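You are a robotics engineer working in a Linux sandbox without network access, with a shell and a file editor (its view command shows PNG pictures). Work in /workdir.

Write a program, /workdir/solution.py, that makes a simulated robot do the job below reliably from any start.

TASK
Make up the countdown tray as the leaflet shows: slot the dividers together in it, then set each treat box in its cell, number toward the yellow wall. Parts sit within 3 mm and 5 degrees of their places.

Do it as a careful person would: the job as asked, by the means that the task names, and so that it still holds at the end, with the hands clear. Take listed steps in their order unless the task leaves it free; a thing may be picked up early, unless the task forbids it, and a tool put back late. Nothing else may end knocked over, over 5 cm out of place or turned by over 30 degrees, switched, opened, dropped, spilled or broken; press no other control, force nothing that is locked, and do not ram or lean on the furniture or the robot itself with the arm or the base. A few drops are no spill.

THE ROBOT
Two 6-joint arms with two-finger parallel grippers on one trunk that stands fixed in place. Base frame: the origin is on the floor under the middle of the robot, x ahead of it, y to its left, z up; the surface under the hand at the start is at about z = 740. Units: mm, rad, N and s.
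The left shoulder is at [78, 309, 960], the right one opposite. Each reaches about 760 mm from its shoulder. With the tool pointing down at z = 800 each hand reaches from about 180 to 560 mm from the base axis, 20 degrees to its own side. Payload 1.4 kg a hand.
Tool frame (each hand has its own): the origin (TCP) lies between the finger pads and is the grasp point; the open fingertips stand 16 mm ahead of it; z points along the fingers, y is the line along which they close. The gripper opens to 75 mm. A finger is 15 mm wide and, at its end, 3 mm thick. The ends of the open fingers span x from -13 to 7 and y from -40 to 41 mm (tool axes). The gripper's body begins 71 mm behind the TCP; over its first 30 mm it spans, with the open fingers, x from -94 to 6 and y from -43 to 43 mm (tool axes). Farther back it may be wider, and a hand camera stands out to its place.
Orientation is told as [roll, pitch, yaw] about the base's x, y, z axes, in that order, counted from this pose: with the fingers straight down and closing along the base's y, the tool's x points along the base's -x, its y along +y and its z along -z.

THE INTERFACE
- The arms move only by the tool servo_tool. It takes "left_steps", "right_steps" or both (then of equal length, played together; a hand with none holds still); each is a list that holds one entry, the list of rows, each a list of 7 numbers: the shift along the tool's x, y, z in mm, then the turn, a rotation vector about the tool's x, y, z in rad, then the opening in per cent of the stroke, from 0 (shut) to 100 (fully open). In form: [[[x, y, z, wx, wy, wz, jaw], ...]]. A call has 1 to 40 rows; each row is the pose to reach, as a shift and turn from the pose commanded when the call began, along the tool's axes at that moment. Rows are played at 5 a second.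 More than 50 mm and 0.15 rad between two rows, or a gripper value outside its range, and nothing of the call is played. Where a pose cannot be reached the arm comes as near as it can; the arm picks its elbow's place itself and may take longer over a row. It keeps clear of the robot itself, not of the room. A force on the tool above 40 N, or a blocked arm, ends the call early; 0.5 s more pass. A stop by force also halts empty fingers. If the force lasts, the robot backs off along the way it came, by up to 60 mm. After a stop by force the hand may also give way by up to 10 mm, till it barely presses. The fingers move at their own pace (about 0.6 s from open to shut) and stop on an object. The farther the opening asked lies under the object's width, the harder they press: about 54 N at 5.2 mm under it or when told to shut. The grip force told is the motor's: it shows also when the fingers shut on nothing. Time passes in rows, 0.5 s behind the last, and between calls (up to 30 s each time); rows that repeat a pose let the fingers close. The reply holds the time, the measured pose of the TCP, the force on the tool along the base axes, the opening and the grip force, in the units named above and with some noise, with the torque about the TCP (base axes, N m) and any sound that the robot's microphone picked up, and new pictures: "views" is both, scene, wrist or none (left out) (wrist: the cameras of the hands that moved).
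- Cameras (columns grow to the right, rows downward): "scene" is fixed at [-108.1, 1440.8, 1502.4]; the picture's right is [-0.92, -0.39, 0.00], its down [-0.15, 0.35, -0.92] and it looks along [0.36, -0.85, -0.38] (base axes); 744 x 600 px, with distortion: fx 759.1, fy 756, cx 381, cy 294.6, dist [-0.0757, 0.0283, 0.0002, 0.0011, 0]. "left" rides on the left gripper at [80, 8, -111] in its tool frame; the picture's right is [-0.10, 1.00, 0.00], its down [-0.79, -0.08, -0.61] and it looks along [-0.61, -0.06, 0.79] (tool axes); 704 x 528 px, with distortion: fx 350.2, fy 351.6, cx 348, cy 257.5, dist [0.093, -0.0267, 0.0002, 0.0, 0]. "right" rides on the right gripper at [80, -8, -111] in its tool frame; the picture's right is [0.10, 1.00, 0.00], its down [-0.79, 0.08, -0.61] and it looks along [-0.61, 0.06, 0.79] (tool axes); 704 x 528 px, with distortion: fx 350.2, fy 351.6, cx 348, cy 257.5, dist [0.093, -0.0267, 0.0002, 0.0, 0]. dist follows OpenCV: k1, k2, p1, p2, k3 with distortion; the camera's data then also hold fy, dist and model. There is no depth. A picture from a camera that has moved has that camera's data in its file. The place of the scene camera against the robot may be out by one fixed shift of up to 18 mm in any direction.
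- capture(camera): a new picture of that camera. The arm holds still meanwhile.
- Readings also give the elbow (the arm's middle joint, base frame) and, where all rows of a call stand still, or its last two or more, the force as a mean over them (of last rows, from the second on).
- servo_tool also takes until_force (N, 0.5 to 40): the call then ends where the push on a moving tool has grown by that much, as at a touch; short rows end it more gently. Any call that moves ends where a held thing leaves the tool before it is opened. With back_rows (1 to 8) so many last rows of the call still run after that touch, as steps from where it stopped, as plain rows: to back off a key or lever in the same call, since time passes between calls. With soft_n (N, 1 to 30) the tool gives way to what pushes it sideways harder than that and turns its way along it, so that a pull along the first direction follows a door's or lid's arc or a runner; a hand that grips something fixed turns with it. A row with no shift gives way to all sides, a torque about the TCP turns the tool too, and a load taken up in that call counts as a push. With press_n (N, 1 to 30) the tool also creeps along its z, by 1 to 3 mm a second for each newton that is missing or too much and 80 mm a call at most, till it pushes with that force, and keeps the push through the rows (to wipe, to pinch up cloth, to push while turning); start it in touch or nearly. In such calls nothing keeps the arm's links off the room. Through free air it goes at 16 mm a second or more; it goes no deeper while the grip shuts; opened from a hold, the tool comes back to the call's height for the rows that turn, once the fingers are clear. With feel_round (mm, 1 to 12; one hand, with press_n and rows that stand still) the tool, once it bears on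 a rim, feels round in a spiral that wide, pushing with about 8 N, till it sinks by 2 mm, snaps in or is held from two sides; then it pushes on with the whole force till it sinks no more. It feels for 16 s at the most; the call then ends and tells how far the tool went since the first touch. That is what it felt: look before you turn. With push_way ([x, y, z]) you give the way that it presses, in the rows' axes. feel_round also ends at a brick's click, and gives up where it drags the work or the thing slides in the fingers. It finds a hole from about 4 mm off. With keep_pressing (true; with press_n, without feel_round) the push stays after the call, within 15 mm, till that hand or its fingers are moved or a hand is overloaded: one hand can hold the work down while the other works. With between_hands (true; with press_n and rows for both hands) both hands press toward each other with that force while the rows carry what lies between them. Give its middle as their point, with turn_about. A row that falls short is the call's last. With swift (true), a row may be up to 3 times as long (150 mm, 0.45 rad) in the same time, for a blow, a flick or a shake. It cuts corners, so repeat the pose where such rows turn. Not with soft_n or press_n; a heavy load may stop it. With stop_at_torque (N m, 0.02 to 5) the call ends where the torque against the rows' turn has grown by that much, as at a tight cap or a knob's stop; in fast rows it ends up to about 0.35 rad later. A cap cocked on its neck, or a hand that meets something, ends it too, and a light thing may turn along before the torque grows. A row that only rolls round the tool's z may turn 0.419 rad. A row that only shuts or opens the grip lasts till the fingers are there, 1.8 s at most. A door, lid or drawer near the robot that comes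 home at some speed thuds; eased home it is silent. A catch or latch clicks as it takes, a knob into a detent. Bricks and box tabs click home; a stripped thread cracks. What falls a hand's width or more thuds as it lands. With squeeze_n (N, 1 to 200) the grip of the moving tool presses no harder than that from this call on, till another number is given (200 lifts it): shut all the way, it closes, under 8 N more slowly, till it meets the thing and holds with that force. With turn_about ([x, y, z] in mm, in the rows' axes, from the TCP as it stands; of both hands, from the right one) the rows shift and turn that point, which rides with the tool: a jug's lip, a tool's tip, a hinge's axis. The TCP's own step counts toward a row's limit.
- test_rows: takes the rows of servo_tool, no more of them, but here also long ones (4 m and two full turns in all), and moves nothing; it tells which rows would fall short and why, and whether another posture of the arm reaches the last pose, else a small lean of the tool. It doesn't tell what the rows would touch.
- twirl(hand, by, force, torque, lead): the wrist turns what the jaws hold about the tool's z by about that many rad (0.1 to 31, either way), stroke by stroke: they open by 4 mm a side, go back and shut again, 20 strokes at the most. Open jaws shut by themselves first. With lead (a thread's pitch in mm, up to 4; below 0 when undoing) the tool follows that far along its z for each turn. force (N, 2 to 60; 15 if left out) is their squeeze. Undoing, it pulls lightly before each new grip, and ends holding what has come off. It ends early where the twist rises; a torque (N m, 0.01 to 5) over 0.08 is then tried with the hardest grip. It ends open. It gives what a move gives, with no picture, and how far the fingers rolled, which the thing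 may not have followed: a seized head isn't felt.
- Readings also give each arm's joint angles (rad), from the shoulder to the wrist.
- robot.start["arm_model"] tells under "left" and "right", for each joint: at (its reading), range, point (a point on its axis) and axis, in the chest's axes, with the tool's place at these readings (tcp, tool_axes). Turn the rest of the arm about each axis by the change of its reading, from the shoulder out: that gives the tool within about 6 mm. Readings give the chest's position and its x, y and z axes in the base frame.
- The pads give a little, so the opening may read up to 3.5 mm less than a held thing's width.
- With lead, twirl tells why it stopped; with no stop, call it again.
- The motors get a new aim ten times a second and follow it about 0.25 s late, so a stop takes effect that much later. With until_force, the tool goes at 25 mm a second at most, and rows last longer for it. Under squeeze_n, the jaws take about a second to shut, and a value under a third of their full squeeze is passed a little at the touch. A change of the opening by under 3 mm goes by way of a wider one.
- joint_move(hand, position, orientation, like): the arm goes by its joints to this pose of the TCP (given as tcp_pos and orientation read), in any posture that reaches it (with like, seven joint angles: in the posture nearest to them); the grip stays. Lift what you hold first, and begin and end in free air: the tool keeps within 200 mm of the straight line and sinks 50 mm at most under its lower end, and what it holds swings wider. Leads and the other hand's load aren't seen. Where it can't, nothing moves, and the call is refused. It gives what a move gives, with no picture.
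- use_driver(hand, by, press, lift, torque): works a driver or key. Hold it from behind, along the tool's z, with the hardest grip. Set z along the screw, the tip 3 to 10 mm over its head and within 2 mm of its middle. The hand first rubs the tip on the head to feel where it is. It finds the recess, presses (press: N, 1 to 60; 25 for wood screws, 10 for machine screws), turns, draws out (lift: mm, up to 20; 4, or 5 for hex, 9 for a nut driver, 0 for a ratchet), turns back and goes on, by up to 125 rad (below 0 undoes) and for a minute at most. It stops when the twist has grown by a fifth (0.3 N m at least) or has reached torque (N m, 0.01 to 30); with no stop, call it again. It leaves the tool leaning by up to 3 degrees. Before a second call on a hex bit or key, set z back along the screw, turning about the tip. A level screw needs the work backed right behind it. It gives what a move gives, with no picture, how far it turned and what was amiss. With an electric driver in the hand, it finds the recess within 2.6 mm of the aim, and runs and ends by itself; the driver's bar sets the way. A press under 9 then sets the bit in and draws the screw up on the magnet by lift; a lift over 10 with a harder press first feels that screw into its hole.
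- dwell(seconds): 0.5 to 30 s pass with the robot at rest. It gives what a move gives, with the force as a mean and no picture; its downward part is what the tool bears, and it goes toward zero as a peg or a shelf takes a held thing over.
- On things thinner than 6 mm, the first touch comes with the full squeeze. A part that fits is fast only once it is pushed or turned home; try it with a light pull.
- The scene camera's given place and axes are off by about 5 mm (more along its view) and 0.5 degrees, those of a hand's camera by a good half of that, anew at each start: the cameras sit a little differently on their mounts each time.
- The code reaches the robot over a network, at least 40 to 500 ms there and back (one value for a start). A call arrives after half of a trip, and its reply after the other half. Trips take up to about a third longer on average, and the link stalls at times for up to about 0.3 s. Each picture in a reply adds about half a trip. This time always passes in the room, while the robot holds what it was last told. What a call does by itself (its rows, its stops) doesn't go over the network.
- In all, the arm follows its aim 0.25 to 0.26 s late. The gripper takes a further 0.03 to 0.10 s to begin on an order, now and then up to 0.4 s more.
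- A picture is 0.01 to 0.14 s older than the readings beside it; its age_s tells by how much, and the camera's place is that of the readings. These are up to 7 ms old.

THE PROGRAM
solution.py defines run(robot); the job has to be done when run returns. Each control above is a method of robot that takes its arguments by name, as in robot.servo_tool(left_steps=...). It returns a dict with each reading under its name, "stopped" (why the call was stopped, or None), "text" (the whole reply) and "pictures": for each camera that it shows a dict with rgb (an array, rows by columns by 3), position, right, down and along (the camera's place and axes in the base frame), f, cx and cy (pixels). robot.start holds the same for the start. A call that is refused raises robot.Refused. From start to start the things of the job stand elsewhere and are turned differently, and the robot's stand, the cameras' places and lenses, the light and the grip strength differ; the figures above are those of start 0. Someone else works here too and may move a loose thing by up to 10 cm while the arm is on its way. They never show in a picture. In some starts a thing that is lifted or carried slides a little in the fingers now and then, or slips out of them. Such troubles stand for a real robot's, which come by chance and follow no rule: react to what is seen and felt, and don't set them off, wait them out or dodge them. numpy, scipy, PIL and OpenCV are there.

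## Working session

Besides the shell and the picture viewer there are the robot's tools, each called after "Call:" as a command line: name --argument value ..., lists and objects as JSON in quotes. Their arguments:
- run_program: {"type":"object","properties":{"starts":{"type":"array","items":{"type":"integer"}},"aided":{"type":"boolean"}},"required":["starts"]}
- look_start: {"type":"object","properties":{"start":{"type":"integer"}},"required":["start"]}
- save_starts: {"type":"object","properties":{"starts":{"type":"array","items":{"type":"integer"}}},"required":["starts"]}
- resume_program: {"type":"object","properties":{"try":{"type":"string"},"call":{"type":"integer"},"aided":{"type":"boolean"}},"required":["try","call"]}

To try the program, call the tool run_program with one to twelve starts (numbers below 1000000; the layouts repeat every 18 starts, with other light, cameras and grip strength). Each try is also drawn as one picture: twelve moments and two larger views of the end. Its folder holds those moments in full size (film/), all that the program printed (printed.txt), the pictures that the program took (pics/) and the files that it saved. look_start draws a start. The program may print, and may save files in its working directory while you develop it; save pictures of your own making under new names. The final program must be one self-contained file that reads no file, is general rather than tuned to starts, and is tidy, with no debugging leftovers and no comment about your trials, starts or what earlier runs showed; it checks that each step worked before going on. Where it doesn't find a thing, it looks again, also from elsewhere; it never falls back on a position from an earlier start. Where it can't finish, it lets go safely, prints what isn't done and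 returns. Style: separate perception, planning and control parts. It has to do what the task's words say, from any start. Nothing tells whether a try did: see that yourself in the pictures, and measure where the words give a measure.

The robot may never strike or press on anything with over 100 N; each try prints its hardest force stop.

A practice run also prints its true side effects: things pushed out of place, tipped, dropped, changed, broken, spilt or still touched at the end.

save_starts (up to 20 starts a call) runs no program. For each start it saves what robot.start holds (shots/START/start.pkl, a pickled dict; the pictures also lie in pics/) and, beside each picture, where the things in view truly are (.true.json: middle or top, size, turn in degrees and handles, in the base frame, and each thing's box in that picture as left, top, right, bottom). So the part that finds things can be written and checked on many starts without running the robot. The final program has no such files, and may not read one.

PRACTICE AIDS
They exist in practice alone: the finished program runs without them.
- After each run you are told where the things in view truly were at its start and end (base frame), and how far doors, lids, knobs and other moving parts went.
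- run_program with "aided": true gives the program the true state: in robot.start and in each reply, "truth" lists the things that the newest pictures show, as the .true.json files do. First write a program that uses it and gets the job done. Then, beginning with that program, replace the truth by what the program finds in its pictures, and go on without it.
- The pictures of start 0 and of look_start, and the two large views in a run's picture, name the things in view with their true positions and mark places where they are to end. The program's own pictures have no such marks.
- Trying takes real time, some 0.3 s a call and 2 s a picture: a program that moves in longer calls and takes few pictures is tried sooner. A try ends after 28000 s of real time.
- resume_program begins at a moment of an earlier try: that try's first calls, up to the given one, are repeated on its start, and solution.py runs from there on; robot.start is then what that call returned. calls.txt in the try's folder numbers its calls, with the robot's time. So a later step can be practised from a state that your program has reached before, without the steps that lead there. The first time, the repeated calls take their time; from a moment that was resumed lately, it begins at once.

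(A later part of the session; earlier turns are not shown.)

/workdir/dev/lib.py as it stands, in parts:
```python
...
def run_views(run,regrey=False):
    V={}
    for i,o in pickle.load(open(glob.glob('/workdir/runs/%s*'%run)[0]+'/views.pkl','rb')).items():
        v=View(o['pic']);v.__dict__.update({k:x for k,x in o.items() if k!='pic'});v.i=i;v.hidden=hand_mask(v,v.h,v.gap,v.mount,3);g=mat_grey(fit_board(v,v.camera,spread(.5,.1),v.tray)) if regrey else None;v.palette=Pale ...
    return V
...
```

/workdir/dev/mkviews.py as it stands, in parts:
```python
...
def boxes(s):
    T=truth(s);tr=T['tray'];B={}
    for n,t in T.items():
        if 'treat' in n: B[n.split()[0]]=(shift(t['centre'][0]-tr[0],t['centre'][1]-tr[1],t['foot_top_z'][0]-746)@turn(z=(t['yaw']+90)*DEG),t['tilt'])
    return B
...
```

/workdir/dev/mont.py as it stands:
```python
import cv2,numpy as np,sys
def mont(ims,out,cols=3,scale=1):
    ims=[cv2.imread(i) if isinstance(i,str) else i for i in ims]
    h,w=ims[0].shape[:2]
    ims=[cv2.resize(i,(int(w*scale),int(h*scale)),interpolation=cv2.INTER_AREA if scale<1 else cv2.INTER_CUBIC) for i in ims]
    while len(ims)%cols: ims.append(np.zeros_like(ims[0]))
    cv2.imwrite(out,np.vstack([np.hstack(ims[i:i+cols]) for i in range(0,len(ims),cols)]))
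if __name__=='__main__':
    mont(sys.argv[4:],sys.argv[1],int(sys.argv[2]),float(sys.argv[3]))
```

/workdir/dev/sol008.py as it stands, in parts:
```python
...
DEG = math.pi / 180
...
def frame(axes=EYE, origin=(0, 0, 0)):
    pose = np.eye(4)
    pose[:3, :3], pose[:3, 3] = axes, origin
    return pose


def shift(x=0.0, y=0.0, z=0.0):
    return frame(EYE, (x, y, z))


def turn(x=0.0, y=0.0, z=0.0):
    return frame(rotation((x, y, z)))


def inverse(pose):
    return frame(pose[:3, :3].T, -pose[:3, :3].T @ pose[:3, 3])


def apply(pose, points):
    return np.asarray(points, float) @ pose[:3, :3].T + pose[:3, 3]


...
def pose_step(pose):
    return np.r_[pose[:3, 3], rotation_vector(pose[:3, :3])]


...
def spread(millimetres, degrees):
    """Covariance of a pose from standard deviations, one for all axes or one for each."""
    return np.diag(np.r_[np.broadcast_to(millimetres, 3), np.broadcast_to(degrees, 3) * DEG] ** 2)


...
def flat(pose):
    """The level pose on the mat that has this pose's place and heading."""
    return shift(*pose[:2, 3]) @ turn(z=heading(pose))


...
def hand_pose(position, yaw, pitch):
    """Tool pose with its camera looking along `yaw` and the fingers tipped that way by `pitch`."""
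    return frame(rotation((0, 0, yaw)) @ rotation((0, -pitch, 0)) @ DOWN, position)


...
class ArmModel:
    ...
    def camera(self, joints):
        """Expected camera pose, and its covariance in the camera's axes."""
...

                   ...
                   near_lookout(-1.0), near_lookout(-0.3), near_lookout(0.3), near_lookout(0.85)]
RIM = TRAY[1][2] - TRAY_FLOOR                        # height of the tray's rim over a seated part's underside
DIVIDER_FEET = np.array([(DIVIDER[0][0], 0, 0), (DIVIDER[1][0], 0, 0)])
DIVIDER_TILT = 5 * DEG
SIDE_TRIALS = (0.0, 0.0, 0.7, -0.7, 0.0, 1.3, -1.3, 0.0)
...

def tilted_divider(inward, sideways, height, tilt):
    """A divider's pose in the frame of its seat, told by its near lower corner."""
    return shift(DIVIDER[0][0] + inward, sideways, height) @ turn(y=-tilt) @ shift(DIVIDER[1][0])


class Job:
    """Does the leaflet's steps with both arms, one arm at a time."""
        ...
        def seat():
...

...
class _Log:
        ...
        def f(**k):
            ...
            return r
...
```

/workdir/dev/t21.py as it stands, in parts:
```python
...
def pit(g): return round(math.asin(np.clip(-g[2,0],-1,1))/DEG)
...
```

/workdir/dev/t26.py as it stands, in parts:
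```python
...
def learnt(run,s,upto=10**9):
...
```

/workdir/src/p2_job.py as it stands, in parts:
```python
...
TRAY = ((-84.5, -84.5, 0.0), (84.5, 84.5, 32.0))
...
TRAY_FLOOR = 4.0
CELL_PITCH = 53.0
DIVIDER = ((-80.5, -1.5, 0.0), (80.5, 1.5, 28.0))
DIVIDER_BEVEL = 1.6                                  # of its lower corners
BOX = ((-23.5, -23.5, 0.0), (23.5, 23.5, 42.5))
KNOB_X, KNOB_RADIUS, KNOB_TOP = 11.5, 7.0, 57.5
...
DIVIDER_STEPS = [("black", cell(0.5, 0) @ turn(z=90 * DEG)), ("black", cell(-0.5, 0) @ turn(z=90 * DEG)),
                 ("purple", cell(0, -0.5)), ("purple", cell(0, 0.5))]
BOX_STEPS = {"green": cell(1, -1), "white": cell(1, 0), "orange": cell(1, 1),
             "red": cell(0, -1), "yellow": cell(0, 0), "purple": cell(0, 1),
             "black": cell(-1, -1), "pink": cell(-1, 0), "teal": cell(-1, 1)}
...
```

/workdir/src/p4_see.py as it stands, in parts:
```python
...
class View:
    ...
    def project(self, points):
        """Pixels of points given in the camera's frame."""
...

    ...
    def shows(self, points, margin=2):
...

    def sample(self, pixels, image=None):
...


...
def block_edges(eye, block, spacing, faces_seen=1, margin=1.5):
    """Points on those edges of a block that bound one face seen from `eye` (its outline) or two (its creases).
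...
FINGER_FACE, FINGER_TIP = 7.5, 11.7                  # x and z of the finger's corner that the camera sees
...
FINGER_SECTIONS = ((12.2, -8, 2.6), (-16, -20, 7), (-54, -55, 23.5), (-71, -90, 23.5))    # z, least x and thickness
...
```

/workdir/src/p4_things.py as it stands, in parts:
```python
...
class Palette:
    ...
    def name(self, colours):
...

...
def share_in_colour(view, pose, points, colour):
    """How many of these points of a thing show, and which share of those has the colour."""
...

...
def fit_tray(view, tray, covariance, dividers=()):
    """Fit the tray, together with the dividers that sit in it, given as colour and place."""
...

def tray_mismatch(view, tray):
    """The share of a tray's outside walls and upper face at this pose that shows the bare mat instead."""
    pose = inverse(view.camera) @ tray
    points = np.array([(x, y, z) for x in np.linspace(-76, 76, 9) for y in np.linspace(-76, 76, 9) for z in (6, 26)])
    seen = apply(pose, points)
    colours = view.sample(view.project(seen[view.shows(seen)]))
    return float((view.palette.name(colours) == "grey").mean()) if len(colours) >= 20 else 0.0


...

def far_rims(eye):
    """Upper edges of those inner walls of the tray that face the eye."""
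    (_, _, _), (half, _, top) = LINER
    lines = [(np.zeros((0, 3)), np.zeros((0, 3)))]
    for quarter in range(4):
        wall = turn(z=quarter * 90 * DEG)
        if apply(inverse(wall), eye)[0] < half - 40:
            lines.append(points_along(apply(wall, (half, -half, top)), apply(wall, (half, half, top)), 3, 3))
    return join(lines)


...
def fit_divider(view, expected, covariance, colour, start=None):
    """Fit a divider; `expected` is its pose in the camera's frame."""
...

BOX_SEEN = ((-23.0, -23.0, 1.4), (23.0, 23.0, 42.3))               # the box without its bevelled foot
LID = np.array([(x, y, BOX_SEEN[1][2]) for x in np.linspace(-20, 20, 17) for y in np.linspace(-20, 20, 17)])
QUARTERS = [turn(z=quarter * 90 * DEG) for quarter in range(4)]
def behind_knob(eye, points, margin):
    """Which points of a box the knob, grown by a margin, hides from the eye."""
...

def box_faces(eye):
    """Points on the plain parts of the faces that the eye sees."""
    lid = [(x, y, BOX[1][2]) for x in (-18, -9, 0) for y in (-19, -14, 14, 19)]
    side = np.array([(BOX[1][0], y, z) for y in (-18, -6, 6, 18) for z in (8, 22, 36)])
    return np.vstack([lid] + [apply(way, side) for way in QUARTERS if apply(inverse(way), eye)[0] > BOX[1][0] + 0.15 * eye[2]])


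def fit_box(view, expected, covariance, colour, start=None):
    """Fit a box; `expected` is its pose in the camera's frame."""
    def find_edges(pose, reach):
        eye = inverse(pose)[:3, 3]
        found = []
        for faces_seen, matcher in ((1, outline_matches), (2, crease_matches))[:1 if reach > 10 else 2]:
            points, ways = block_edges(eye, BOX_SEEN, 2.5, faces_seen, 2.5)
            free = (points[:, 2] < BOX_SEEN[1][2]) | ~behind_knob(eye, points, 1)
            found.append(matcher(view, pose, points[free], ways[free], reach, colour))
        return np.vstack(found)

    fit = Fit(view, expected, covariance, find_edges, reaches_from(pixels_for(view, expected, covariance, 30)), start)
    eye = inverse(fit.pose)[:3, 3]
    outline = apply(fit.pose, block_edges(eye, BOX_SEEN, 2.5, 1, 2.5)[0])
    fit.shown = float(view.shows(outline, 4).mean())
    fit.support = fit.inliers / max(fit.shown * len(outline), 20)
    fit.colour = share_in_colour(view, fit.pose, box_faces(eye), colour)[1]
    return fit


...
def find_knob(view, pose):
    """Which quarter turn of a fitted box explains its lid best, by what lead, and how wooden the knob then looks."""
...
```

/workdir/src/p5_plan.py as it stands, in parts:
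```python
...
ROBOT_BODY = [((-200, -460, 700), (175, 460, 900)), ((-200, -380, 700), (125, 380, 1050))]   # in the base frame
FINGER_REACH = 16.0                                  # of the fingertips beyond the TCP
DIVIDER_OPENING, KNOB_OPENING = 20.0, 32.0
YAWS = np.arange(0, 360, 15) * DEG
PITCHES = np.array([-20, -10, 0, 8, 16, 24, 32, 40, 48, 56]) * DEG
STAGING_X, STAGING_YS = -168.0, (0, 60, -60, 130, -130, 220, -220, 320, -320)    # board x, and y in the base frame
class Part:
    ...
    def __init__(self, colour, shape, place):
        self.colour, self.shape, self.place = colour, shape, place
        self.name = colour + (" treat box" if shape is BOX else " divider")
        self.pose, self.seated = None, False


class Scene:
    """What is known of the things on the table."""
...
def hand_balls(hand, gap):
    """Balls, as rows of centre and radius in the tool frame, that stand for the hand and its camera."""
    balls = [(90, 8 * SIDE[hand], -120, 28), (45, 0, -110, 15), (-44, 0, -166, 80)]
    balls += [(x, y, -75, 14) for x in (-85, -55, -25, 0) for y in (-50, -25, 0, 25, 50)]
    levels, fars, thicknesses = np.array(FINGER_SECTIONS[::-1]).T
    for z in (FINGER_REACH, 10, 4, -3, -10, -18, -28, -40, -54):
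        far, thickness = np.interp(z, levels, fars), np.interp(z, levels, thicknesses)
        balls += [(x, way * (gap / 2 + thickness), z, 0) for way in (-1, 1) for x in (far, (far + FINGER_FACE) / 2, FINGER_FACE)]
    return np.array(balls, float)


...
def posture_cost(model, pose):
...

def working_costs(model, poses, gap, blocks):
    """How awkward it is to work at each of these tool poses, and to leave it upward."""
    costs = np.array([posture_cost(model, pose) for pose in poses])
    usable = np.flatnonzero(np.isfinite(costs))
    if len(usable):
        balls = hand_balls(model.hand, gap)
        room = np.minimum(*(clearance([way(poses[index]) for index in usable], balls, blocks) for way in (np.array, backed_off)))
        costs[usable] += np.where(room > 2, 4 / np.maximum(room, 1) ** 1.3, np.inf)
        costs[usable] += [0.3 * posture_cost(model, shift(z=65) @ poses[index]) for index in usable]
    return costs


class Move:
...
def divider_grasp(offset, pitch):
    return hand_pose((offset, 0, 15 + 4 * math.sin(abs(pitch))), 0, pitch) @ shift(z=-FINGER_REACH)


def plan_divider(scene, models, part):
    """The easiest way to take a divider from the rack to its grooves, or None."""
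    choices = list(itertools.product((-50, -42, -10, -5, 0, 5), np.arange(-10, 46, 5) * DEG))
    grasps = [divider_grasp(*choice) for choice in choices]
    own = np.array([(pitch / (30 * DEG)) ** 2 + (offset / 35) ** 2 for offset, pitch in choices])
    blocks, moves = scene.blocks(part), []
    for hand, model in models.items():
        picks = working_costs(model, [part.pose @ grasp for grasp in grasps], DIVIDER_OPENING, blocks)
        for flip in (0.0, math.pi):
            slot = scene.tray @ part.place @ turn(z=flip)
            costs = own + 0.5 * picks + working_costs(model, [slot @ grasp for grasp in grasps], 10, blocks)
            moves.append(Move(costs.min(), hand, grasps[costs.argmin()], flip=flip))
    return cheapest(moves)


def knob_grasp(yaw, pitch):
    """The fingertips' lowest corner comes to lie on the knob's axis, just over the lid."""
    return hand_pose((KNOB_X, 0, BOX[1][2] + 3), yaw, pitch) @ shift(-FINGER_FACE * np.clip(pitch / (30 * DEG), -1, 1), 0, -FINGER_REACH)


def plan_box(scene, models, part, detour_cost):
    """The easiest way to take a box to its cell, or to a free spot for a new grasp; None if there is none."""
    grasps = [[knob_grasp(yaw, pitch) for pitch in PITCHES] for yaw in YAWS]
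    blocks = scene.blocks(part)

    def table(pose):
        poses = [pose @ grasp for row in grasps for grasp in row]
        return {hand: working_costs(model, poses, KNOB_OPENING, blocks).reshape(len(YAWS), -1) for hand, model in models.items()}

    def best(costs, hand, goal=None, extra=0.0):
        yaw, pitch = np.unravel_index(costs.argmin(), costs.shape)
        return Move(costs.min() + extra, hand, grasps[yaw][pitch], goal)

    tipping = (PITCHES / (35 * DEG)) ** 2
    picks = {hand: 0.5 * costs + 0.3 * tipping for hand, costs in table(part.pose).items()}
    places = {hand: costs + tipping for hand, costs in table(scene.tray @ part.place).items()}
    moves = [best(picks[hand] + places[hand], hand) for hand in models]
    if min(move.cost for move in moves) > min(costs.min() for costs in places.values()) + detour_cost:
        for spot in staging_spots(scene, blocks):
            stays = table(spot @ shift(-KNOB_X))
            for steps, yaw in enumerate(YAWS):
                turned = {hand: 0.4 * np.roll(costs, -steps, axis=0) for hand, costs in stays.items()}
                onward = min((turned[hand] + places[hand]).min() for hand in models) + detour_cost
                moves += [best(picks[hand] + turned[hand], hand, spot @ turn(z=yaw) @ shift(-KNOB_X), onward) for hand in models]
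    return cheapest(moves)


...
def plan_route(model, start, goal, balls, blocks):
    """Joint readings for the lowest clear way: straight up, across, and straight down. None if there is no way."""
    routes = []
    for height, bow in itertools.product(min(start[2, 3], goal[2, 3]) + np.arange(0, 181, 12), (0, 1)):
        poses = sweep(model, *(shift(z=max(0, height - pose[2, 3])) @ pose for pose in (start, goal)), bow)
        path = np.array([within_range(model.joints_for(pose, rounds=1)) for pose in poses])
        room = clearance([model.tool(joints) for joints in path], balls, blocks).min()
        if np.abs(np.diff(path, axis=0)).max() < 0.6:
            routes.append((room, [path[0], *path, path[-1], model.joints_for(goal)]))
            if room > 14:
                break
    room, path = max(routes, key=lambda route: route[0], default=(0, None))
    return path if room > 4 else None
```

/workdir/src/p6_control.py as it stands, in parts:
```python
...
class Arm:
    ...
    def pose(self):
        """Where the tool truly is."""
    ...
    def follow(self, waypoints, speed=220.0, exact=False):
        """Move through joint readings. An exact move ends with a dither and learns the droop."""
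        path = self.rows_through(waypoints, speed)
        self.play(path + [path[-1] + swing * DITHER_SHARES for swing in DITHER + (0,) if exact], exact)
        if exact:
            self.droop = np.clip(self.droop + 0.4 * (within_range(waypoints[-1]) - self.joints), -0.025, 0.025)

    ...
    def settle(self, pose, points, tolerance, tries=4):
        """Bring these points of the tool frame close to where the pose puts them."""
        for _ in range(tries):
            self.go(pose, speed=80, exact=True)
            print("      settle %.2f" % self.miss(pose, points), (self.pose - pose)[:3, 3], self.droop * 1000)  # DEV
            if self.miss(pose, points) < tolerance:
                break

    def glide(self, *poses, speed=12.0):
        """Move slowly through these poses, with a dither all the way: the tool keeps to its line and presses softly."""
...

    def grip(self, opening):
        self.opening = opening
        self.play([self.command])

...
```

```bash
cd /workdir; python - <<'E'
p='src/p4_things.py';s=open(p).read()
a=s.index('def tray_mismatch(view, tray):');b=s.index('def far_rims')
s=s[:a]+'''def tray_is_gone(view, tray):
    """Whether the bare mat shows where the tray should be."""
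    points = [(x, y, z) for x in np.linspace(-76, 76, 9) for y in np.linspace(-76, 76, 9) for z in (6, 26)]
    seen = apply(inverse(view.camera) @ tray, points)
    colours = view.sample(view.project(seen[view.shows(seen)]))
    return len(colours) >= 20 and (view.palette.name(colours) == "grey").mean() > 0.12


def find_tray(view, around):
    """The best fit of the tray within a hand's width of this pose."""
    steps = np.arange(-90, 91, 30)
    rough = [fit_tray(view, shift(x, y) @ around, spread((15, 15, 0.1), (0.05, 0.05, 10))) for x in steps for y in steps]
    places = [flat(view.camera @ fit.pose) for fit in sorted(rough, key=lambda fit: -fit.inliers)[:8]]
    return max((fit_tray(view, place, spread((2, 2, 0.1), (0.05, 0.05, 1))) for place in places), key=lambda fit: fit.inliers)


'''+s[b:]
s=s.replace('''def fit_box(view, expected, covariance, colour, start=None):
    """Fit a box; `expected` is its pose in the camera's frame."""''','''def fit_box(view, expected, covariance, colour, start=None, above=0.0):
    """Fit a box, or what lies above some height of it; `expected` is its pose in the camera's frame."""''')
s=s.replace('''            free = (points[:, 2] < BOX_SEEN[1][2]) | ~behind_knob(eye, points, 1)
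''','''            free = ((points[:, 2] < BOX_SEEN[1][2]) | ~behind_knob(eye, points, 1)) & (points[:, 2] > above)
''')
s=s.replace('''    outline = apply(fit.pose, block_edges(eye, BOX_SEEN, 2.5, 1, 2.5)[0])
    fit.shown = float(view.shows(outline, 4).mean())''','''    outline, faces = block_edges(eye, BOX_SEEN, 2.5, 1, 2.5)[0], box_faces(eye)
    outline = apply(fit.pose, outline[outline[:, 2] > above])
    fit.shown = float(view.shows(outline, 4).mean())''')
s=s.replace("share_in_colour(view, fit.pose, box_faces(eye), colour)[1]","share_in_colour(view, fit.pose, faces[faces[:, 2] > above], colour)[1]")
s+='''

def fit_seated_box(view, seat, colour):
    """Fit the lid of a box that should sit at this pose in the board frame; `place` is where it is."""
    expected = inverse(view.camera) @ seat
    fits = [fit_box(view, expected, spread((1.5, 1.5, 5), (3, 3, 3)), colour, expected @ shift(z=height), above=40) for height in (0, 7)]
    fit = max(fits, key=lambda fit: fit.inliers)
    way, _, fit.knob = find_knob(view, fit.pose)
    fit.place = view.camera @ fit.pose @ way
    return fit


def fit_seated_divider(view, seat, colour):
    """Fit a divider that should sit at this pose in the board frame; `place` is where it is."""
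    expected = inverse(view.camera) @ seat
    starts = [expected @ shift(z=height) @ turn(y=tilt * DEG) for height, tilt in ((0, 0), (5, 0), (11, 0), (5, 3.5), (5, -3.5))]
    fits = [fit_divider(view, expected, spread((0.3, 0.25, 5), (0.5, 3, 0.15)), colour, start) for start in starts]
    fit = max(fits, key=lambda fit: fit.inliers - 0.5 * np.linalg.norm((fit.pose - expected)[:3, 3]))
    fit.place = view.camera @ fit.pose
    return fit
'''
open(p,'w').write(s)
E
cat > dev/t27.py <<'E'
exec(open('/workdir/dev/lib.py').read())
import time
rng=np.random.default_rng(0)
for s in map(int,sys.argv[1:]):
    V=run_views('008_start%d'%s,True);M=[];nd=0
    for i,v in V.items():
        c=v.fits[0]['caller'] if v.fits else v.caller
        if c=='place_box':
            col=v.fits[0]['colour'];seat=v.tray@BOX_STEPS[col];f=fit_seated_box(v,seat,col)
            g=fit_seated_box(v,seat@shift(z=-10),col);h=fit_seated_box(v,seat@shift(z=-28),col)
            print(s,i,'%-7s n %2d sh %.2f sup %.2f col %.2f knob %.2f'%(col,f.inliers,f.shown,f.support,f.colour,f.knob),(pose_step(inverse(seat)@f.place)*[1,1,1,57,57,57]).round(1),'| -10: %.2f %.1f'%(g.support,(inverse(seat)@g.place)[2,3]+10),'| -28: %.2f %.1f'%(h.support,(inverse(seat)@h.place)[2,3]+28))
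        if c=='place_divider': nd+=1
        if c in('place_divider','take_divider') and nd and v.gap>5:
            col,pl=DIVIDER_STEPS[nd-1];seat=v.tray@pl;f=fit_seated_divider(v,seat,col);g=fit_seated_divider(v,seat@shift(z=-5),col)
            print(s,i,c,col,f.inliers,len(f.errors),'eye',apply(inverse(seat),v.camera[:3,3]).round(),apply(inverse(seat)@f.place,DIVIDER_FEET)[:,2],'| -5:',g.inliers,apply(inverse(seat)@g.place,DIVIDER_FEET)[:,2]+5)
E
python dev/t27.py 39 41 > /tmp/a & python dev/t27.py 43 51 > /tmp/b; wait; cat /tmp/a /tmp/b
```

```text
39 46 place_divider black 132 133 eye [-124.  -12.  122.] [-0.23 -1.51] | -5: 132 [3.91 2.55]
39 49 take_divider black 31 31 eye [217. 143. 148.] [0.89 0.41] | -5: 31 [5.77 5.42]
39 66 place_divider black 94 98 eye [116.  -4. 142.] [0.35 1.65] | -5: 94 [5.53 4.62]
39 68 take_divider black 30 30 eye [171.  99. 120.] [1.1  0.08] | -5: 30 [5.92 5.09]
39 108 place_divider purple 99 111 eye [-123.    6.  113.] [0.31 0.22] | -5: 96 [4.1  5.27]
39 110 take_divider purple 0 0 eye [-116.  285.  139.] [0. 0.] | -5: 0 [-0.  0.]
39 137 place_divider purple 96 106 eye [-115.    6.  133.] [-0.79  0.27] | -5: 92 [2.78 5.38]
39 149 green   n 57 sh 1.00 sup 1.19 col 1.00 knob 1.00 [-0.5  0.6  2.1 -0.3 -0.1 -0.1] | -10: 1.19 12.0 | -28: 0.27 0.7
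39 161 white   n 56 sh 1.00 sup 1.75 col 1.00 knob 0.76 [-1.   0.5  1.6 -0.5 -0.2  0.2] | -10: 1.75 11.5 | -28: 0.06 -2.8
39 173 orange  n 52 sh 1.00 sup 1.62 col 1.00 knob 1.00 [-1.1 -0.1  0.9  0.2 -0.5 -0.2] | -10: 1.62 10.7 | -28: 0.03 -1.0
39 184 red     n 57 sh 1.00 sup 1.19 col 1.00 knob 1.00 [-1.2  1.4  3.7 -0.2  0.1  0.3] | -10: 1.19 13.4 | -28: 0.31 -0.3
39 196 yellow  n 51 sh 1.00 sup 1.59 col 1.00 knob 0.98 [-0.6  1.   2.  -0.6 -0.3 -0.6] | -10: 1.62 11.8 | -28: 0.22 1.1
39 208 purple  n 49 sh 1.00 sup 1.53 col 1.00 knob 1.00 [-0.4 -0.5  2.3 -0.1 -0.7 -0.3] | -10: 1.56 12.0 | -28: 0.12 -0.1
39 219 black   n 46 sh 1.00 sup 0.96 col 1.00 knob 1.00 [-2.1 -0.5  2.   0.8 -0.4  1. ] | -10: 1.04 10.5 | -28: 0.21 2.8
41 37 place_divider black 69 69 eye [106.  -6. 153.] [-0.32  2.43] | -5: 70 [1.83 4.97]
41 39 take_divider black 50 50 eye [217. 119. 167.] [0.64 0.01] | -5: 50 [5.52 5.  ]
41 65 place_divider black 76 76 eye [ 90.  -8. 163.] [-0.3   1.12] | -5: 79 [2.26 3.93]
41 67 take_divider black 54 54 eye [174.  76. 160.] [1.44 0.42] | -5: 54 [6.27 5.39]
41 84 place_divider purple 98 99 eye [-103.    9.  153.] [4.22 3.89] | -5: 98 [7.47 7.01]
41 86 take_divider purple 0 0 eye [-101.  284.  160.] [0. 0.] | -5: 0 [0. 0.]
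41 100 place_divider purple 79 82 eye [-101.    9.  153.] [-2.64 -1.14] | -5: 78 [0.08 1.5 ]
41 123 green   n 55 sh 1.00 sup 1.72 col 1.00 knob 0.99 [-2.1 -0.5  1.2 -0.7 -0.6 -0.1] | -10: 1.75 11.1 | -28: 0.06 -1.1
41 134 white   n 55 sh 1.00 sup 1.15 col 1.00 knob 0.64 [-0.8 -0.5  3.   0.1 -0.  -0. ] | -10: 1.15 12.8 | -28: 0.23 0.6
41 152 orange  n 39 sh 1.00 sup 1.22 col 1.00 knob 1.00 [ 1.4  0.4  0.6 -0.6  0.6 -0.8] | -10: 1.22 10.3 | -28: 0.08 8.0
41 163 red     n 56 sh 1.00 sup 1.75 col 1.00 knob 1.00 [ 0.1  0.7  2.6 -0.2 -0.1  0.1] | -10: 1.75 12.4 | -28: 0.03 1.9
41 174 yellow  n 57 sh 1.00 sup 1.19 col 1.00 knob 0.94 [-0.5 -0.5  2.9 -0.   0.   0.1] | -10: 1.19 12.8 | -28: 0.25 1.3
41 195 purple  n 55 sh 1.00 sup 1.15 col 1.00 knob 0.99 [-1.  -0.4  4.4 -0.   0.8 -0.1] | -10: 1.12 14.1 | -28: 0.31 1.2
41 216 black   n 56 sh 1.00 sup 1.17 col 1.00 knob 0.98 [ 0.3  0.3  3.  -0.3  0.3 -0.1] | -10: 1.17 12.8 | -28: 0.33 1.5
41 227 pink    n 54 sh 1.00 sup 1.69 col 1.00 knob 0.99 [-1.1  0.2  1.5 -0.4 -0.3 -0.6] | -10: 1.69 11.4 | -28: 0.09 -0.2
41 248 teal    n 58 sh 1.00 sup 1.21 col 1.00 knob 1.00 [ 0.5  0.1  3.3 -0.1  0.1 -0.2] | -10: 1.21 13.1 | -28: 0.56 3.8
43 37 place_divider black 88 88 eye [123.  -9. 128.] [-2.36 -0.8 ] | -5: 88 [1.09 2.98]
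43 39 take_divider black 49 50 eye [219. 114. 169.] [1.17 0.68] | -5: 49 [6.02 5.67]
43 54 place_divider black 81 81 eye [ 89. -10. 160.] [-2.61 -1.43] | -5: 82 [0.1  1.71]
43 56 take_divider black 47 47 eye [175.  82. 150.] [1.85 0.77] | -5: 47 [6.68 5.75]
43 71 place_divider purple 97 98 eye [-108.   11.  143.] [0.48 0.98] | -5: 95 [4.08 4.49]
43 73 take_divider purple 0 0 eye [-99. 286. 157.] [-0. -0.] | -5: 0 [-0. -0.]
43 100 place_divider purple 98 98 eye [-99.  11. 153.] [0.4  4.84] | -5: 100 [4.03 8.4 ]
43 121 green   n 54 sh 1.00 sup 1.69 col 1.00 knob 0.99 [-1.1 -0.1  1.6 -0.3 -0.3  0.1] | -10: 1.69 11.4 | -28: 0.47 0.8
43 140 white   n 55 sh 1.00 sup 1.72 col 1.00 knob 0.71 [-0.4  2.1  1.8 -0.8 -0.5 -0.1] | -10: 1.66 11.4 | -28: 0.34 1.2
43 161 orange  n 53 sh 1.00 sup 1.66 col 1.00 knob 1.00 [ 0.   1.8  1.8 -0.6 -0.2 -0. ] | -10: 0.53 3.4 | -28: 0.34 0.6
43 182 red     n 57 sh 1.00 sup 1.19 col 1.00 knob 1.00 [-0.5  0.5  1.9 -0.1 -0.3  0.1] | -10: 1.19 11.8 | -28: 0.25 0.8
43 201 yellow  n 57 sh 1.00 sup 1.19 col 1.00 knob 0.98 [-0.2  1.4  2.9 -0.4  0.1 -0.2] | -10: 1.19 12.8 | -28: 0.29 -0.0
51 35 place_divider black 74 74 eye [ 92.  -8. 163.] [-3.41 -2.83] | -5: 76 [-1.34 -0.48]
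51 37 take_divider black 50 50 eye [218. 118. 169.] [1.38 0.7 ] | -5: 50 [6.24 5.7 ]
51 63 place_divider black 92 92 eye [ 91.  -9. 165.] [-3.46 -0.82] | -5: 94 [-0.57  2.26]
51 65 take_divider black 52 52 eye [175.  76. 162.] [2.28 0.56] | -5: 53 [7.13 5.52]
51 80 place_divider purple 92 94 eye [-103.   10.  156.] [-0.11  1.98] | -5: 91 [2.66 4.75]
51 82 take_divider purple 0 0 eye [-93. 285. 169.] [0. 0.] | -5: 0 [0. 0.]
51 99 place_divider purple 78 81 eye [-92.   9. 167.] [-3.23 -0.15] | -5: 80 [-0.52  2.49]
51 111 green   n 56 sh 1.00 sup 1.75 col 1.00 knob 1.00 [-0.5 -1.   1.7  0.2 -0.2 -0. ] | -10: 1.75 11.5 | -28: 0.09 -2.0
51 123 white   n 56 sh 1.00 sup 1.75 col 1.00 knob 0.80 [ 0.2  1.4  3.  -0.6 -0.2 -0.1] | -10: 1.75 12.6 | -28: 0.03 1.8
51 135 orange  n 53 sh 1.00 sup 1.66 col 1.00 knob 1.00 [ 0.2 -1.5  0.   0.3 -0.4 -0.2] | -10: 1.66 9.9 | -28: 0.22 -0.2
51 147 red     n 57 sh 1.00 sup 1.19 col 1.00 knob 1.00 [ 1.  -1.5  2.6  0.4  0.3 -0.1] | -10: 1.19 12.4 | -28: 0.40 4.1
51 161 yellow  n 53 sh 1.00 sup 1.66 col 1.00 knob 0.99 [ 0.8  1.1  2.6 -0.5 -0.1 -0.1] | -10: 1.66 12.4 | -28: 0.16 -3.9
51 173 purple  n 55 sh 1.00 sup 1.72 col 1.00 knob 1.00 [-0.9 -0.7  0.9  0.  -0.7 -0.4] | -10: 1.72 10.7 | -28: 0.03 -2.7
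51 184 black   n 49 sh 1.00 sup 1.53 col 1.00 knob 0.99 [-0.2 -0.6  1.9  0.1 -0.6 -0.1] | -10: 1.53 11.6 | -28: 0.03 0.0
51 216 pink    n 57 sh 1.00 sup 1.19 col 1.00 knob 0.96 [-0.2 -0.6  4.3  0.3  0.4  0.1] | -10: 1.19 14.1 | -28: 0.54 2.9
51 237 teal    n 58 sh 1.00 sup 1.21 col 1.00 knob 0.99 [ 0.3  0.2  3.2 -0.4 -0.1 -0.1] | -10: 1.21 13.0 | -28: 0.29 1.3
```

```bash
cd /workdir; python - <<'E'
p='src/p4_things.py';s=open(p).read()
s=s.replace('''def box_faces(eye):''','''def box_edges(eye, faces_seen):
    """Points on a box's outline or creases; its lid is a little wider than its body."""
    points, ways = block_edges(eye, BOX_SEEN, 2.5, faces_seen, 2.5)
    points[points[:, 2] > LID_SKIRT, :2] *= LID_HALF / BOX_SEEN[1][0]
    return points, ways


def box_faces(eye):''')
s=s.replace("points, ways = block_edges(eye, BOX_SEEN, 2.5, faces_seen, 2.5)\n            free","points, ways = box_edges(eye, faces_seen)\n            free")
s=s.replace("block_edges(eye, BOX_SEEN, 2.5, 1, 2.5)[0], box_faces","box_edges(eye, 1)[0], box_faces")
s=s.replace("LID = np.array(","LID_HALF, LID_SKIRT = 23.4, 33.0\nLID = np.array(")
open(p,'w').write(s)
E
cat > dev/t28.py <<'E'
exec(open('/workdir/dev/lib.py').read())
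VV=[v for s in (39,41,43,51) for v in run_views('008_start%d'%s,True).values() if v.fits and v.fits[0]['caller'] in('place_box','refit_box','recheck_box')]
for body,foot,L,H,sk in eval(sys.argv[1]):
    BOX_SEEN=((-body,-body,foot),(body,body,H));LID_HALF=L;LID_SKIRT=sk;A=[];B=[];C=[]
    for v in VV:
        o=v.fits[0];col=o['colour']
        if o['caller']=='place_box':
            seat=v.tray@BOX_STEPS[col];f=fit_seated_box(v,seat,col);A.append(pose_step(inverse(seat)@f.place)[:3])
        elif o['caller']=='refit_box':
            o=v.fits[1];P=v.camera@o['pose']
            if o['cov'][2,2]>1: continue
            f=fit_box(v,o['expected'],spread((4,4,4),(1,1,6)),col,o['pose'])
            if f.support>.85: B.append([(v.camera@f.pose)[2,3]-(v.camera@o['expected'])[2,3],f.share,np.abs(f.errors).clip(0,1).mean()])
        else:
            f=fit_box(v,o['pose'],spread(2,3),col);C.append([f.share,np.abs(f.errors).clip(0,1).mean()])
    print(body,foot,L,H,sk,'seated',np.mean(A,0),np.std(A,0),'standing z,share,err',np.mean(B,0),np.std(B,0)[0].round(2),'held',np.mean(C,0).round(3)*100)
E
python dev/t28.py "[(23,1.4,23,42.3,33),(23,1.4,23.3,42.3,33),(23,1.4,23.3,42.5,33),(23,1.4,23.5,42.3,33),(23,1.4,23.3,42.8,33)]" > /tmp/a & python dev/t28.py "[(23,1.4,23.3,42.5,36),(23,1.4,23.3,42.5,30),(23,1.0,23.3,42.5,33),(23,1.8,23.3,42.5,33),(22.85,1.4,23.3,42.5,33)]" >/tmp/b; wait; cat /tmp/a /tmp/b
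```

```text
23 1.4 23 42.3 33 seated [-0.39  0.15  2.25] [0.79 0.91 1.01] standing z,share,err [0.87 0.96 0.24] 0.82 held [90.3 27.7]
23 1.4 23.3 42.3 33 seated [0.28 0.17 0.88] [0.68 0.73 0.68] standing z,share,err [-0.16  0.98  0.16] 0.4 held [95.3 19.2]
23 1.4 23.3 42.5 33 seated [0.27 0.17 0.69] [0.68 0.73 0.68] standing z,share,err [-0.22  0.98  0.16] 0.87 held [93.9 20.8]
23 1.4 23.5 42.3 33 seated [ 0.72  0.16 -0.03] [0.68 0.74 0.55] standing z,share,err [-0.74  0.98  0.15] 0.72 held [95.4 18.9]
23 1.4 23.3 42.8 33 seated [0.26 0.17 0.39] [0.68 0.73 0.68] standing z,share,err [-0.54  0.97  0.18] 0.9 held [93.3 22.4]
23 1.4 23.3 42.5 36 seated [0.27 0.17 0.69] [0.68 0.73 0.68] standing z,share,err [-0.2   0.97  0.17] 0.9 held [92.9 21.7]
23 1.4 23.3 42.5 30 seated [0.27 0.17 0.69] [0.68 0.73 0.68] standing z,share,err [-0.28  0.98  0.16] 0.86 held [94.4 20.4]
23 1.0 23.3 42.5 33 seated [0.27 0.17 0.69] [0.68 0.73 0.68] standing z,share,err [-0.25  0.96  0.19] 0.89 held [92.8 23.1]
23 1.8 23.3 42.5 33 seated [0.27 0.17 0.69] [0.68 0.73 0.68] standing z,share,err [-0.29  0.99  0.14] 0.36 held [95.6 18.6]
22.85 1.4 23.3 42.5 33 seated [0.27 0.17 0.69] [0.68 0.73 0.68] standing z,share,err [-0.08  0.97  0.19] 0.45 held [93.2 23.2]
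```

```bash
cd /workdir; python dev/t28.py "[(23,1.8,23.4,42.2,33),(23,2.1,23.4,42.2,33),(23,1.8,23.4,42.0,33)]" > /tmp/a & python dev/t28.py "[(23,2.0,23.5,42.0,33),(23,2.0,23.4,42.0,31),(23.1,2.0,23.4,42.0,33)]" >/tmp/b; wait; cat /tmp/a /tmp/b
```

```text
23 1.8 23.4 42.2 33 seated [0.49 0.17 0.53] [0.68 0.72 0.62] standing z,share,err [-0.28  0.99  0.13] 0.26 held [95.4 18. ]
23 2.1 23.4 42.2 33 seated [0.49 0.17 0.53] [0.68 0.72 0.62] standing z,share,err [-0.21  0.98  0.14] 0.26 held [94.8 20.9]
23 1.8 23.4 42.0 33 seated [0.5  0.17 0.73] [0.68 0.72 0.62] standing z,share,err [-0.04  0.98  0.14] 0.26 held [94.9 19.9]
23 2.0 23.5 42.0 33 seated [0.73 0.16 0.26] [0.68 0.74 0.55] standing z,share,err [-0.33  0.98  0.16] 0.29 held [93.7 22. ]
23 2.0 23.4 42.0 31 seated [0.5  0.17 0.73] [0.68 0.72 0.62] standing z,share,err [0.02 0.98 0.15] 0.26 held [94.5 21.9]
23.1 2.0 23.4 42.0 33 seated [0.5  0.17 0.72] [0.68 0.72 0.62] standing z,share,err [-0.19  0.98  0.16] 0.27 held [93.1 24.3]
```

```bash
cd /workdir; python - <<'E'
def sub(p,*pairs):
    s=open(p).read()
    for a,b in pairs:
        assert a in s,(p,a)
        s=s.replace(a,b)
    open(p,'w').write(s)
sub('src/p4_things.py',("((-23.0, -23.0, 1.4), (23.0, 23.0, 42.3))","((-23.0, -23.0, 1.7), (23.0, 23.0, 42.2))"))
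sub('src/p2_job.py',("CELL_PITCH = 53.0\n","RIM = TRAY[1][2] - TRAY_FLOOR                        # height of the tray's rim over a seated part's underside\nCELL_PITCH = 53.0\n"))
sub('src/p5_plan.py',
("FINGER_REACH = 16.0                                  # of the fingertips beyond the TCP\nDIVIDER_OPENING, KNOB_OPENING = 20.0, 32.0\n",
 "FINGER_REACH = FINGER_SECTIONS[0][0]                 # of the fingertips beyond the TCP\nOPENINGS = {DIVIDER: (20.0, 10.0), BOX: (32.0, 24.0)}              # of the fingers: to take a part, and to let it go\nDIVIDER_TILT = 5 * DEG\n"),
("48, 56])","48, 56, 61])"),
("        self.pose, self.seated = None, False\n","        self.pose, self.seated = None, False\n        self.held = None                             # its pose in the tool frame while it is in the fingers\n        self.lost_at = None\n"),
("for z in (FINGER_REACH, 10, 4,","for z in (FINGER_REACH, 8, 3,"),
('''def working_costs(model, poses, gap, blocks):
    """How awkward it is to work at each of these tool poses, and to leave it upward."""''','''def working_costs(model, poses, gap, blocks, lift):
    """How awkward it is to work at each of these tool poses, and at the same poses moved by `lift`."""'''),
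("posture_cost(model, shift(z=65) @ poses[index])","posture_cost(model, lift @ poses[index])"),
("(offset, 0, 15 + 4 * math.sin(abs(pitch)))","(offset, 0, 11 + 8 * math.sin(abs(pitch)))"),
('''def plan_divider(''','''def tilted_divider(inward, sideways, height, tilt):
    """A divider's pose in the frame of its seat, told by its near lower corner."""
    return shift(DIVIDER[0][0] + inward, sideways, height) @ turn(y=-tilt) @ shift(DIVIDER[1][0])


def plan_divider('''),
("(-50, -42, -10, -5, 0, 5), np.arange(-10, 46, 5) * DEG","(-42, -15, -10, -5, 0, 5), np.arange(-10, 46, 2.5) * DEG"),
("(offset / 35) ** 2","((offset + 3) / 25) ** 2"),
("DIVIDER_OPENING, blocks)","OPENINGS[DIVIDER][0], blocks, shift(z=30))"),
('''            costs = own + 0.5 * picks + working_costs(model, [slot @ grasp for grasp in grasps], 10, blocks)
''','''            hover = slot @ tilted_divider(0, 0, RIM + 10, DIVIDER_TILT) @ inverse(slot)
            costs = own + 0.5 * picks + working_costs(model, [slot @ grasp for grasp in grasps], OPENINGS[DIVIDER][1], blocks, hover)
'''),
('''    """The fingertips' lowest corner comes to lie on the knob's axis, just over the lid."""
    return hand_pose((KNOB_X, 0, BOX[1][2] + 3), yaw, pitch) @ shift(-FINGER_FACE * np.clip(pitch / (30 * DEG), -1, 1), 0, -FINGER_REACH)''',
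'''    """The fingertips' lowest corner comes to lie close by the knob's axis, just over the lid."""
    corner = 0.85 * FINGER_FACE * np.clip(pitch / (30 * DEG), -1, 1)
    height = BOX[1][2] + 2.7 + (FINGER_FACE - abs(corner)) * math.sin(abs(pitch))
    return hand_pose((KNOB_X, 0, height), yaw, pitch) @ shift(-corner, 0, -FINGER_REACH)'''),
('''    def table(pose):
        poses = [pose @ grasp for row in grasps for grasp in row]
        return {hand: working_costs(model, poses, KNOB_OPENING, blocks).reshape(len(YAWS), -1) for hand, model in models.items()}
''','''    def table(pose, gap=OPENINGS[BOX][0], lift=20):
        poses = [pose @ grasp for row in grasps for grasp in row]
        return {hand: working_costs(model, poses, gap, blocks, shift(z=lift)).reshape(len(YAWS), -1) for hand, model in models.items()}
'''),
("table(scene.tray @ part.place).items()","table(scene.tray @ part.place, OPENINGS[BOX][1], 65).items()"),
('''    routes = []
    for height, bow in itertools.product(min(start[2, 3], goal[2, 3]) + np.arange(0, 181, 12), (0, 1)):''','''    routes, lowest = [], min(start[2, 3], goal[2, 3])
    if np.linalg.norm((goal - start)[:2, 3]) > 150:                  # high enough for a box that was moved meanwhile
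        lowest = max(lowest, KNOB_TOP + 10 - (balls[:, :3] @ start[2, :3] - balls[:, 3]).min())
    for height, bow in itertools.product(lowest + np.arange(0, 181, 12), (0, 1)):'''),
)
sub('src/p6_control.py',
("self.droop + 0.4 *","self.droop + 0.2 *"),
('''            print("      settle''','''            dbg("      settle'''),
('''    def grip(self, opening):''','''    def approach(self, pose, speed, tolerance=1.2):
        """Glide to a pose, and make up for what the tool falls short of it."""
        aim = pose
        for _ in range(3):
            self.glide(aim, speed=speed)
            error = (self.pose - pose)[:3, 3]
            dbg("      approach", error)  # DEV
            if np.linalg.norm(error) < tolerance:
                break
            aim = shift(*np.clip(-0.6 * error, -3, 3)) @ aim

    def grip(self, opening):'''))
E
python dev/t21.py 2 7 6 > /tmp/a & python dev/t21.py 1 5 3 > /tmp/b; wait; cat /tmp/a /tmp/b; cat > dev/t29.py <<'E'
exec(open('/workdir/dev/t26.py').read().split("if __name__")[0])
sc,models=learnt('008_start38',2,19);m=plan_divider(sc,models,sc.dividers[0]);print(m.hand,m.cost,pit(m.grasp),apply(m.grasp,(0,0,FINGER_REACH)))
sc,models=learnt('008_start43',7);p=[b for b in sc.boxes if b.colour=='purple'][0]
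for d in sc.dividers+sc.boxes[:5]: d.seated=True
for x in (185.7,190,195,200):
  for ln in (0,10):
    p.pose=shift(x,-379,-.5)@turn(y=ln*DEG)@turn(z=40*DEG);m=plan_box(sc,models,p,2);print(x,ln,m and (m.hand,m.cost,pit(m.grasp),m.goal is not None))
E
python dev/t29.py
```

```text
2 (530.0, -5.0) ['l3.2 p38 o-8 h51', 'l1.5 p20 o-4 h67', 'l1.8 p28 o2 h67', 'l1.3 p20 o1 h67']
    green r2.2 p32 h79 | white l3.3 p40 h67 | orange r2.9 p48 h79 | red r2.7 p40 h79 | yellow l2.1 p32 h67 | purple r4.0 p40 h79 > l1.4 p24 h67 | black r1.0 p16 h67 | pink l3.8 p40 h67 > r1.2 p16 h69 | teal r1.5 p24 h79 4.4
7 (530.0, 95.0) ['l1.9 p22 o-4 h51', 'l1.0 p5 o-5 h67', 'l1.0 p15 o1 h67', 'l0.8 p10 o-4 h67']
    green r3.9 p0 h68 > l1.8 p32 h67 | white l4.9 p48 h67 > l1.9 p32 h67 | orange r3.6 p8 h67 > l1.3 p24 h79 | red r4.8 p56 h79 > l1.7 p24 h67 | yellow l4.4 p48 h79 > l1.7 p16 h79 | purple r4.0 p48 h79 > l1.1 p16 h67 | black r1.8 p24 h67 | pink l3.5 p24 h67 > l1.1 p16 h69 | teal r3.4 p32 h79 > l0.8 p8 h69 11.0
6 (530.0, 195.0) ['l1.3 p7 o-5 h51', 'l1.0 p5 o-5 h67', 'l0.8 p7 o-5 h67', 'l0.8 p7 o-5 h67']
    green r3.4 p8 h67 > l1.3 p24 h67 | white l3.1 p48 h67 | orange r3.6 p16 h67 > l1.2 p24 h79 | red l1.5 p24 h63 | yellow l1.4 p16 h67 | purple r3.0 p16 h67 > l0.8 p16 h79 | black r3.5 p48 h67 > l0.8 p8 h69 | pink l0.9 p8 h67 | teal r2.8 p8 h67 > l0.6 p8 h80 8.2
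1 (480.0, -155.0) ['r1.1 p7 o-5 h51', 'r1.6 p20 o-4 h67', 'r0.9 p15 o1 h67', 'r2.0 p28 o2 h67']
    green r2.2 p32 h51 | white l2.9 p0 h68 > r0.8 p16 h67 | orange r1.8 p-10 h80 | red r0.7 p8 h63 | yellow l2.9 p40 h79 | purple r1.8 p32 h79 | black r2.0 p32 h79 | pink r2.2 p-10 h25 | teal r1.6 p-10 h80 4.2
5 (530.0, 145.0) ['l1.5 p12 o-4 h51', 'l1.0 p5 o-5 h67', 'l0.8 p10 o-4 h67', 'l0.8 p7 o-5 h67']
    green r3.5 p8 h67 > l1.5 p32 h67 | white l1.6 p24 h67 | orange l3.1 p40 h79 | red l1.6 p24 h63 | yellow l1.1 p16 h67 | purple r3.4 p16 h67 > l1.0 p16 h79 | black r3.8 p48 h67 > l1.0 p8 h69 | pink l2.3 p40 h79 | teal r3.7 p48 h79 > l0.8 p8 h69 7.9
3 (480.0, -55.0) ['r1.8 p22 o-4 h51', 'l1.2 p15 o-4 h67', 'l1.9 p25 o2 h67', 'l1.2 p18 o1 h67']
    green r1.3 p24 h67 | white l2.2 p40 h67 | orange r1.5 p32 h79 | red r0.9 p8 h67 | yellow l2.3 p32 h67 | purple r1.2 p16 h79 | black r1.9 p32 h79 | pink l2.0 p32 h79 | teal r2.8 p40 h79 3.4Traceback (most recent call last):
  File "/workdir/dev/t29.py", line 1, in <module>
    exec(open('/workdir/dev/t26.py').read().split("if __name__")[0])
    ~~~~^^^^^^^^^^^^^^^^^^^^^^^^^^^^^^^^^^^^^^^^^^^^^^^^^^^^^^^^^^^^
  File "<string>", line 1
    exec(open('/workdir/dev/t21.py').read().split("
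                                                  ^
SyntaxError: unterminated string literal (detected at line 1)
```

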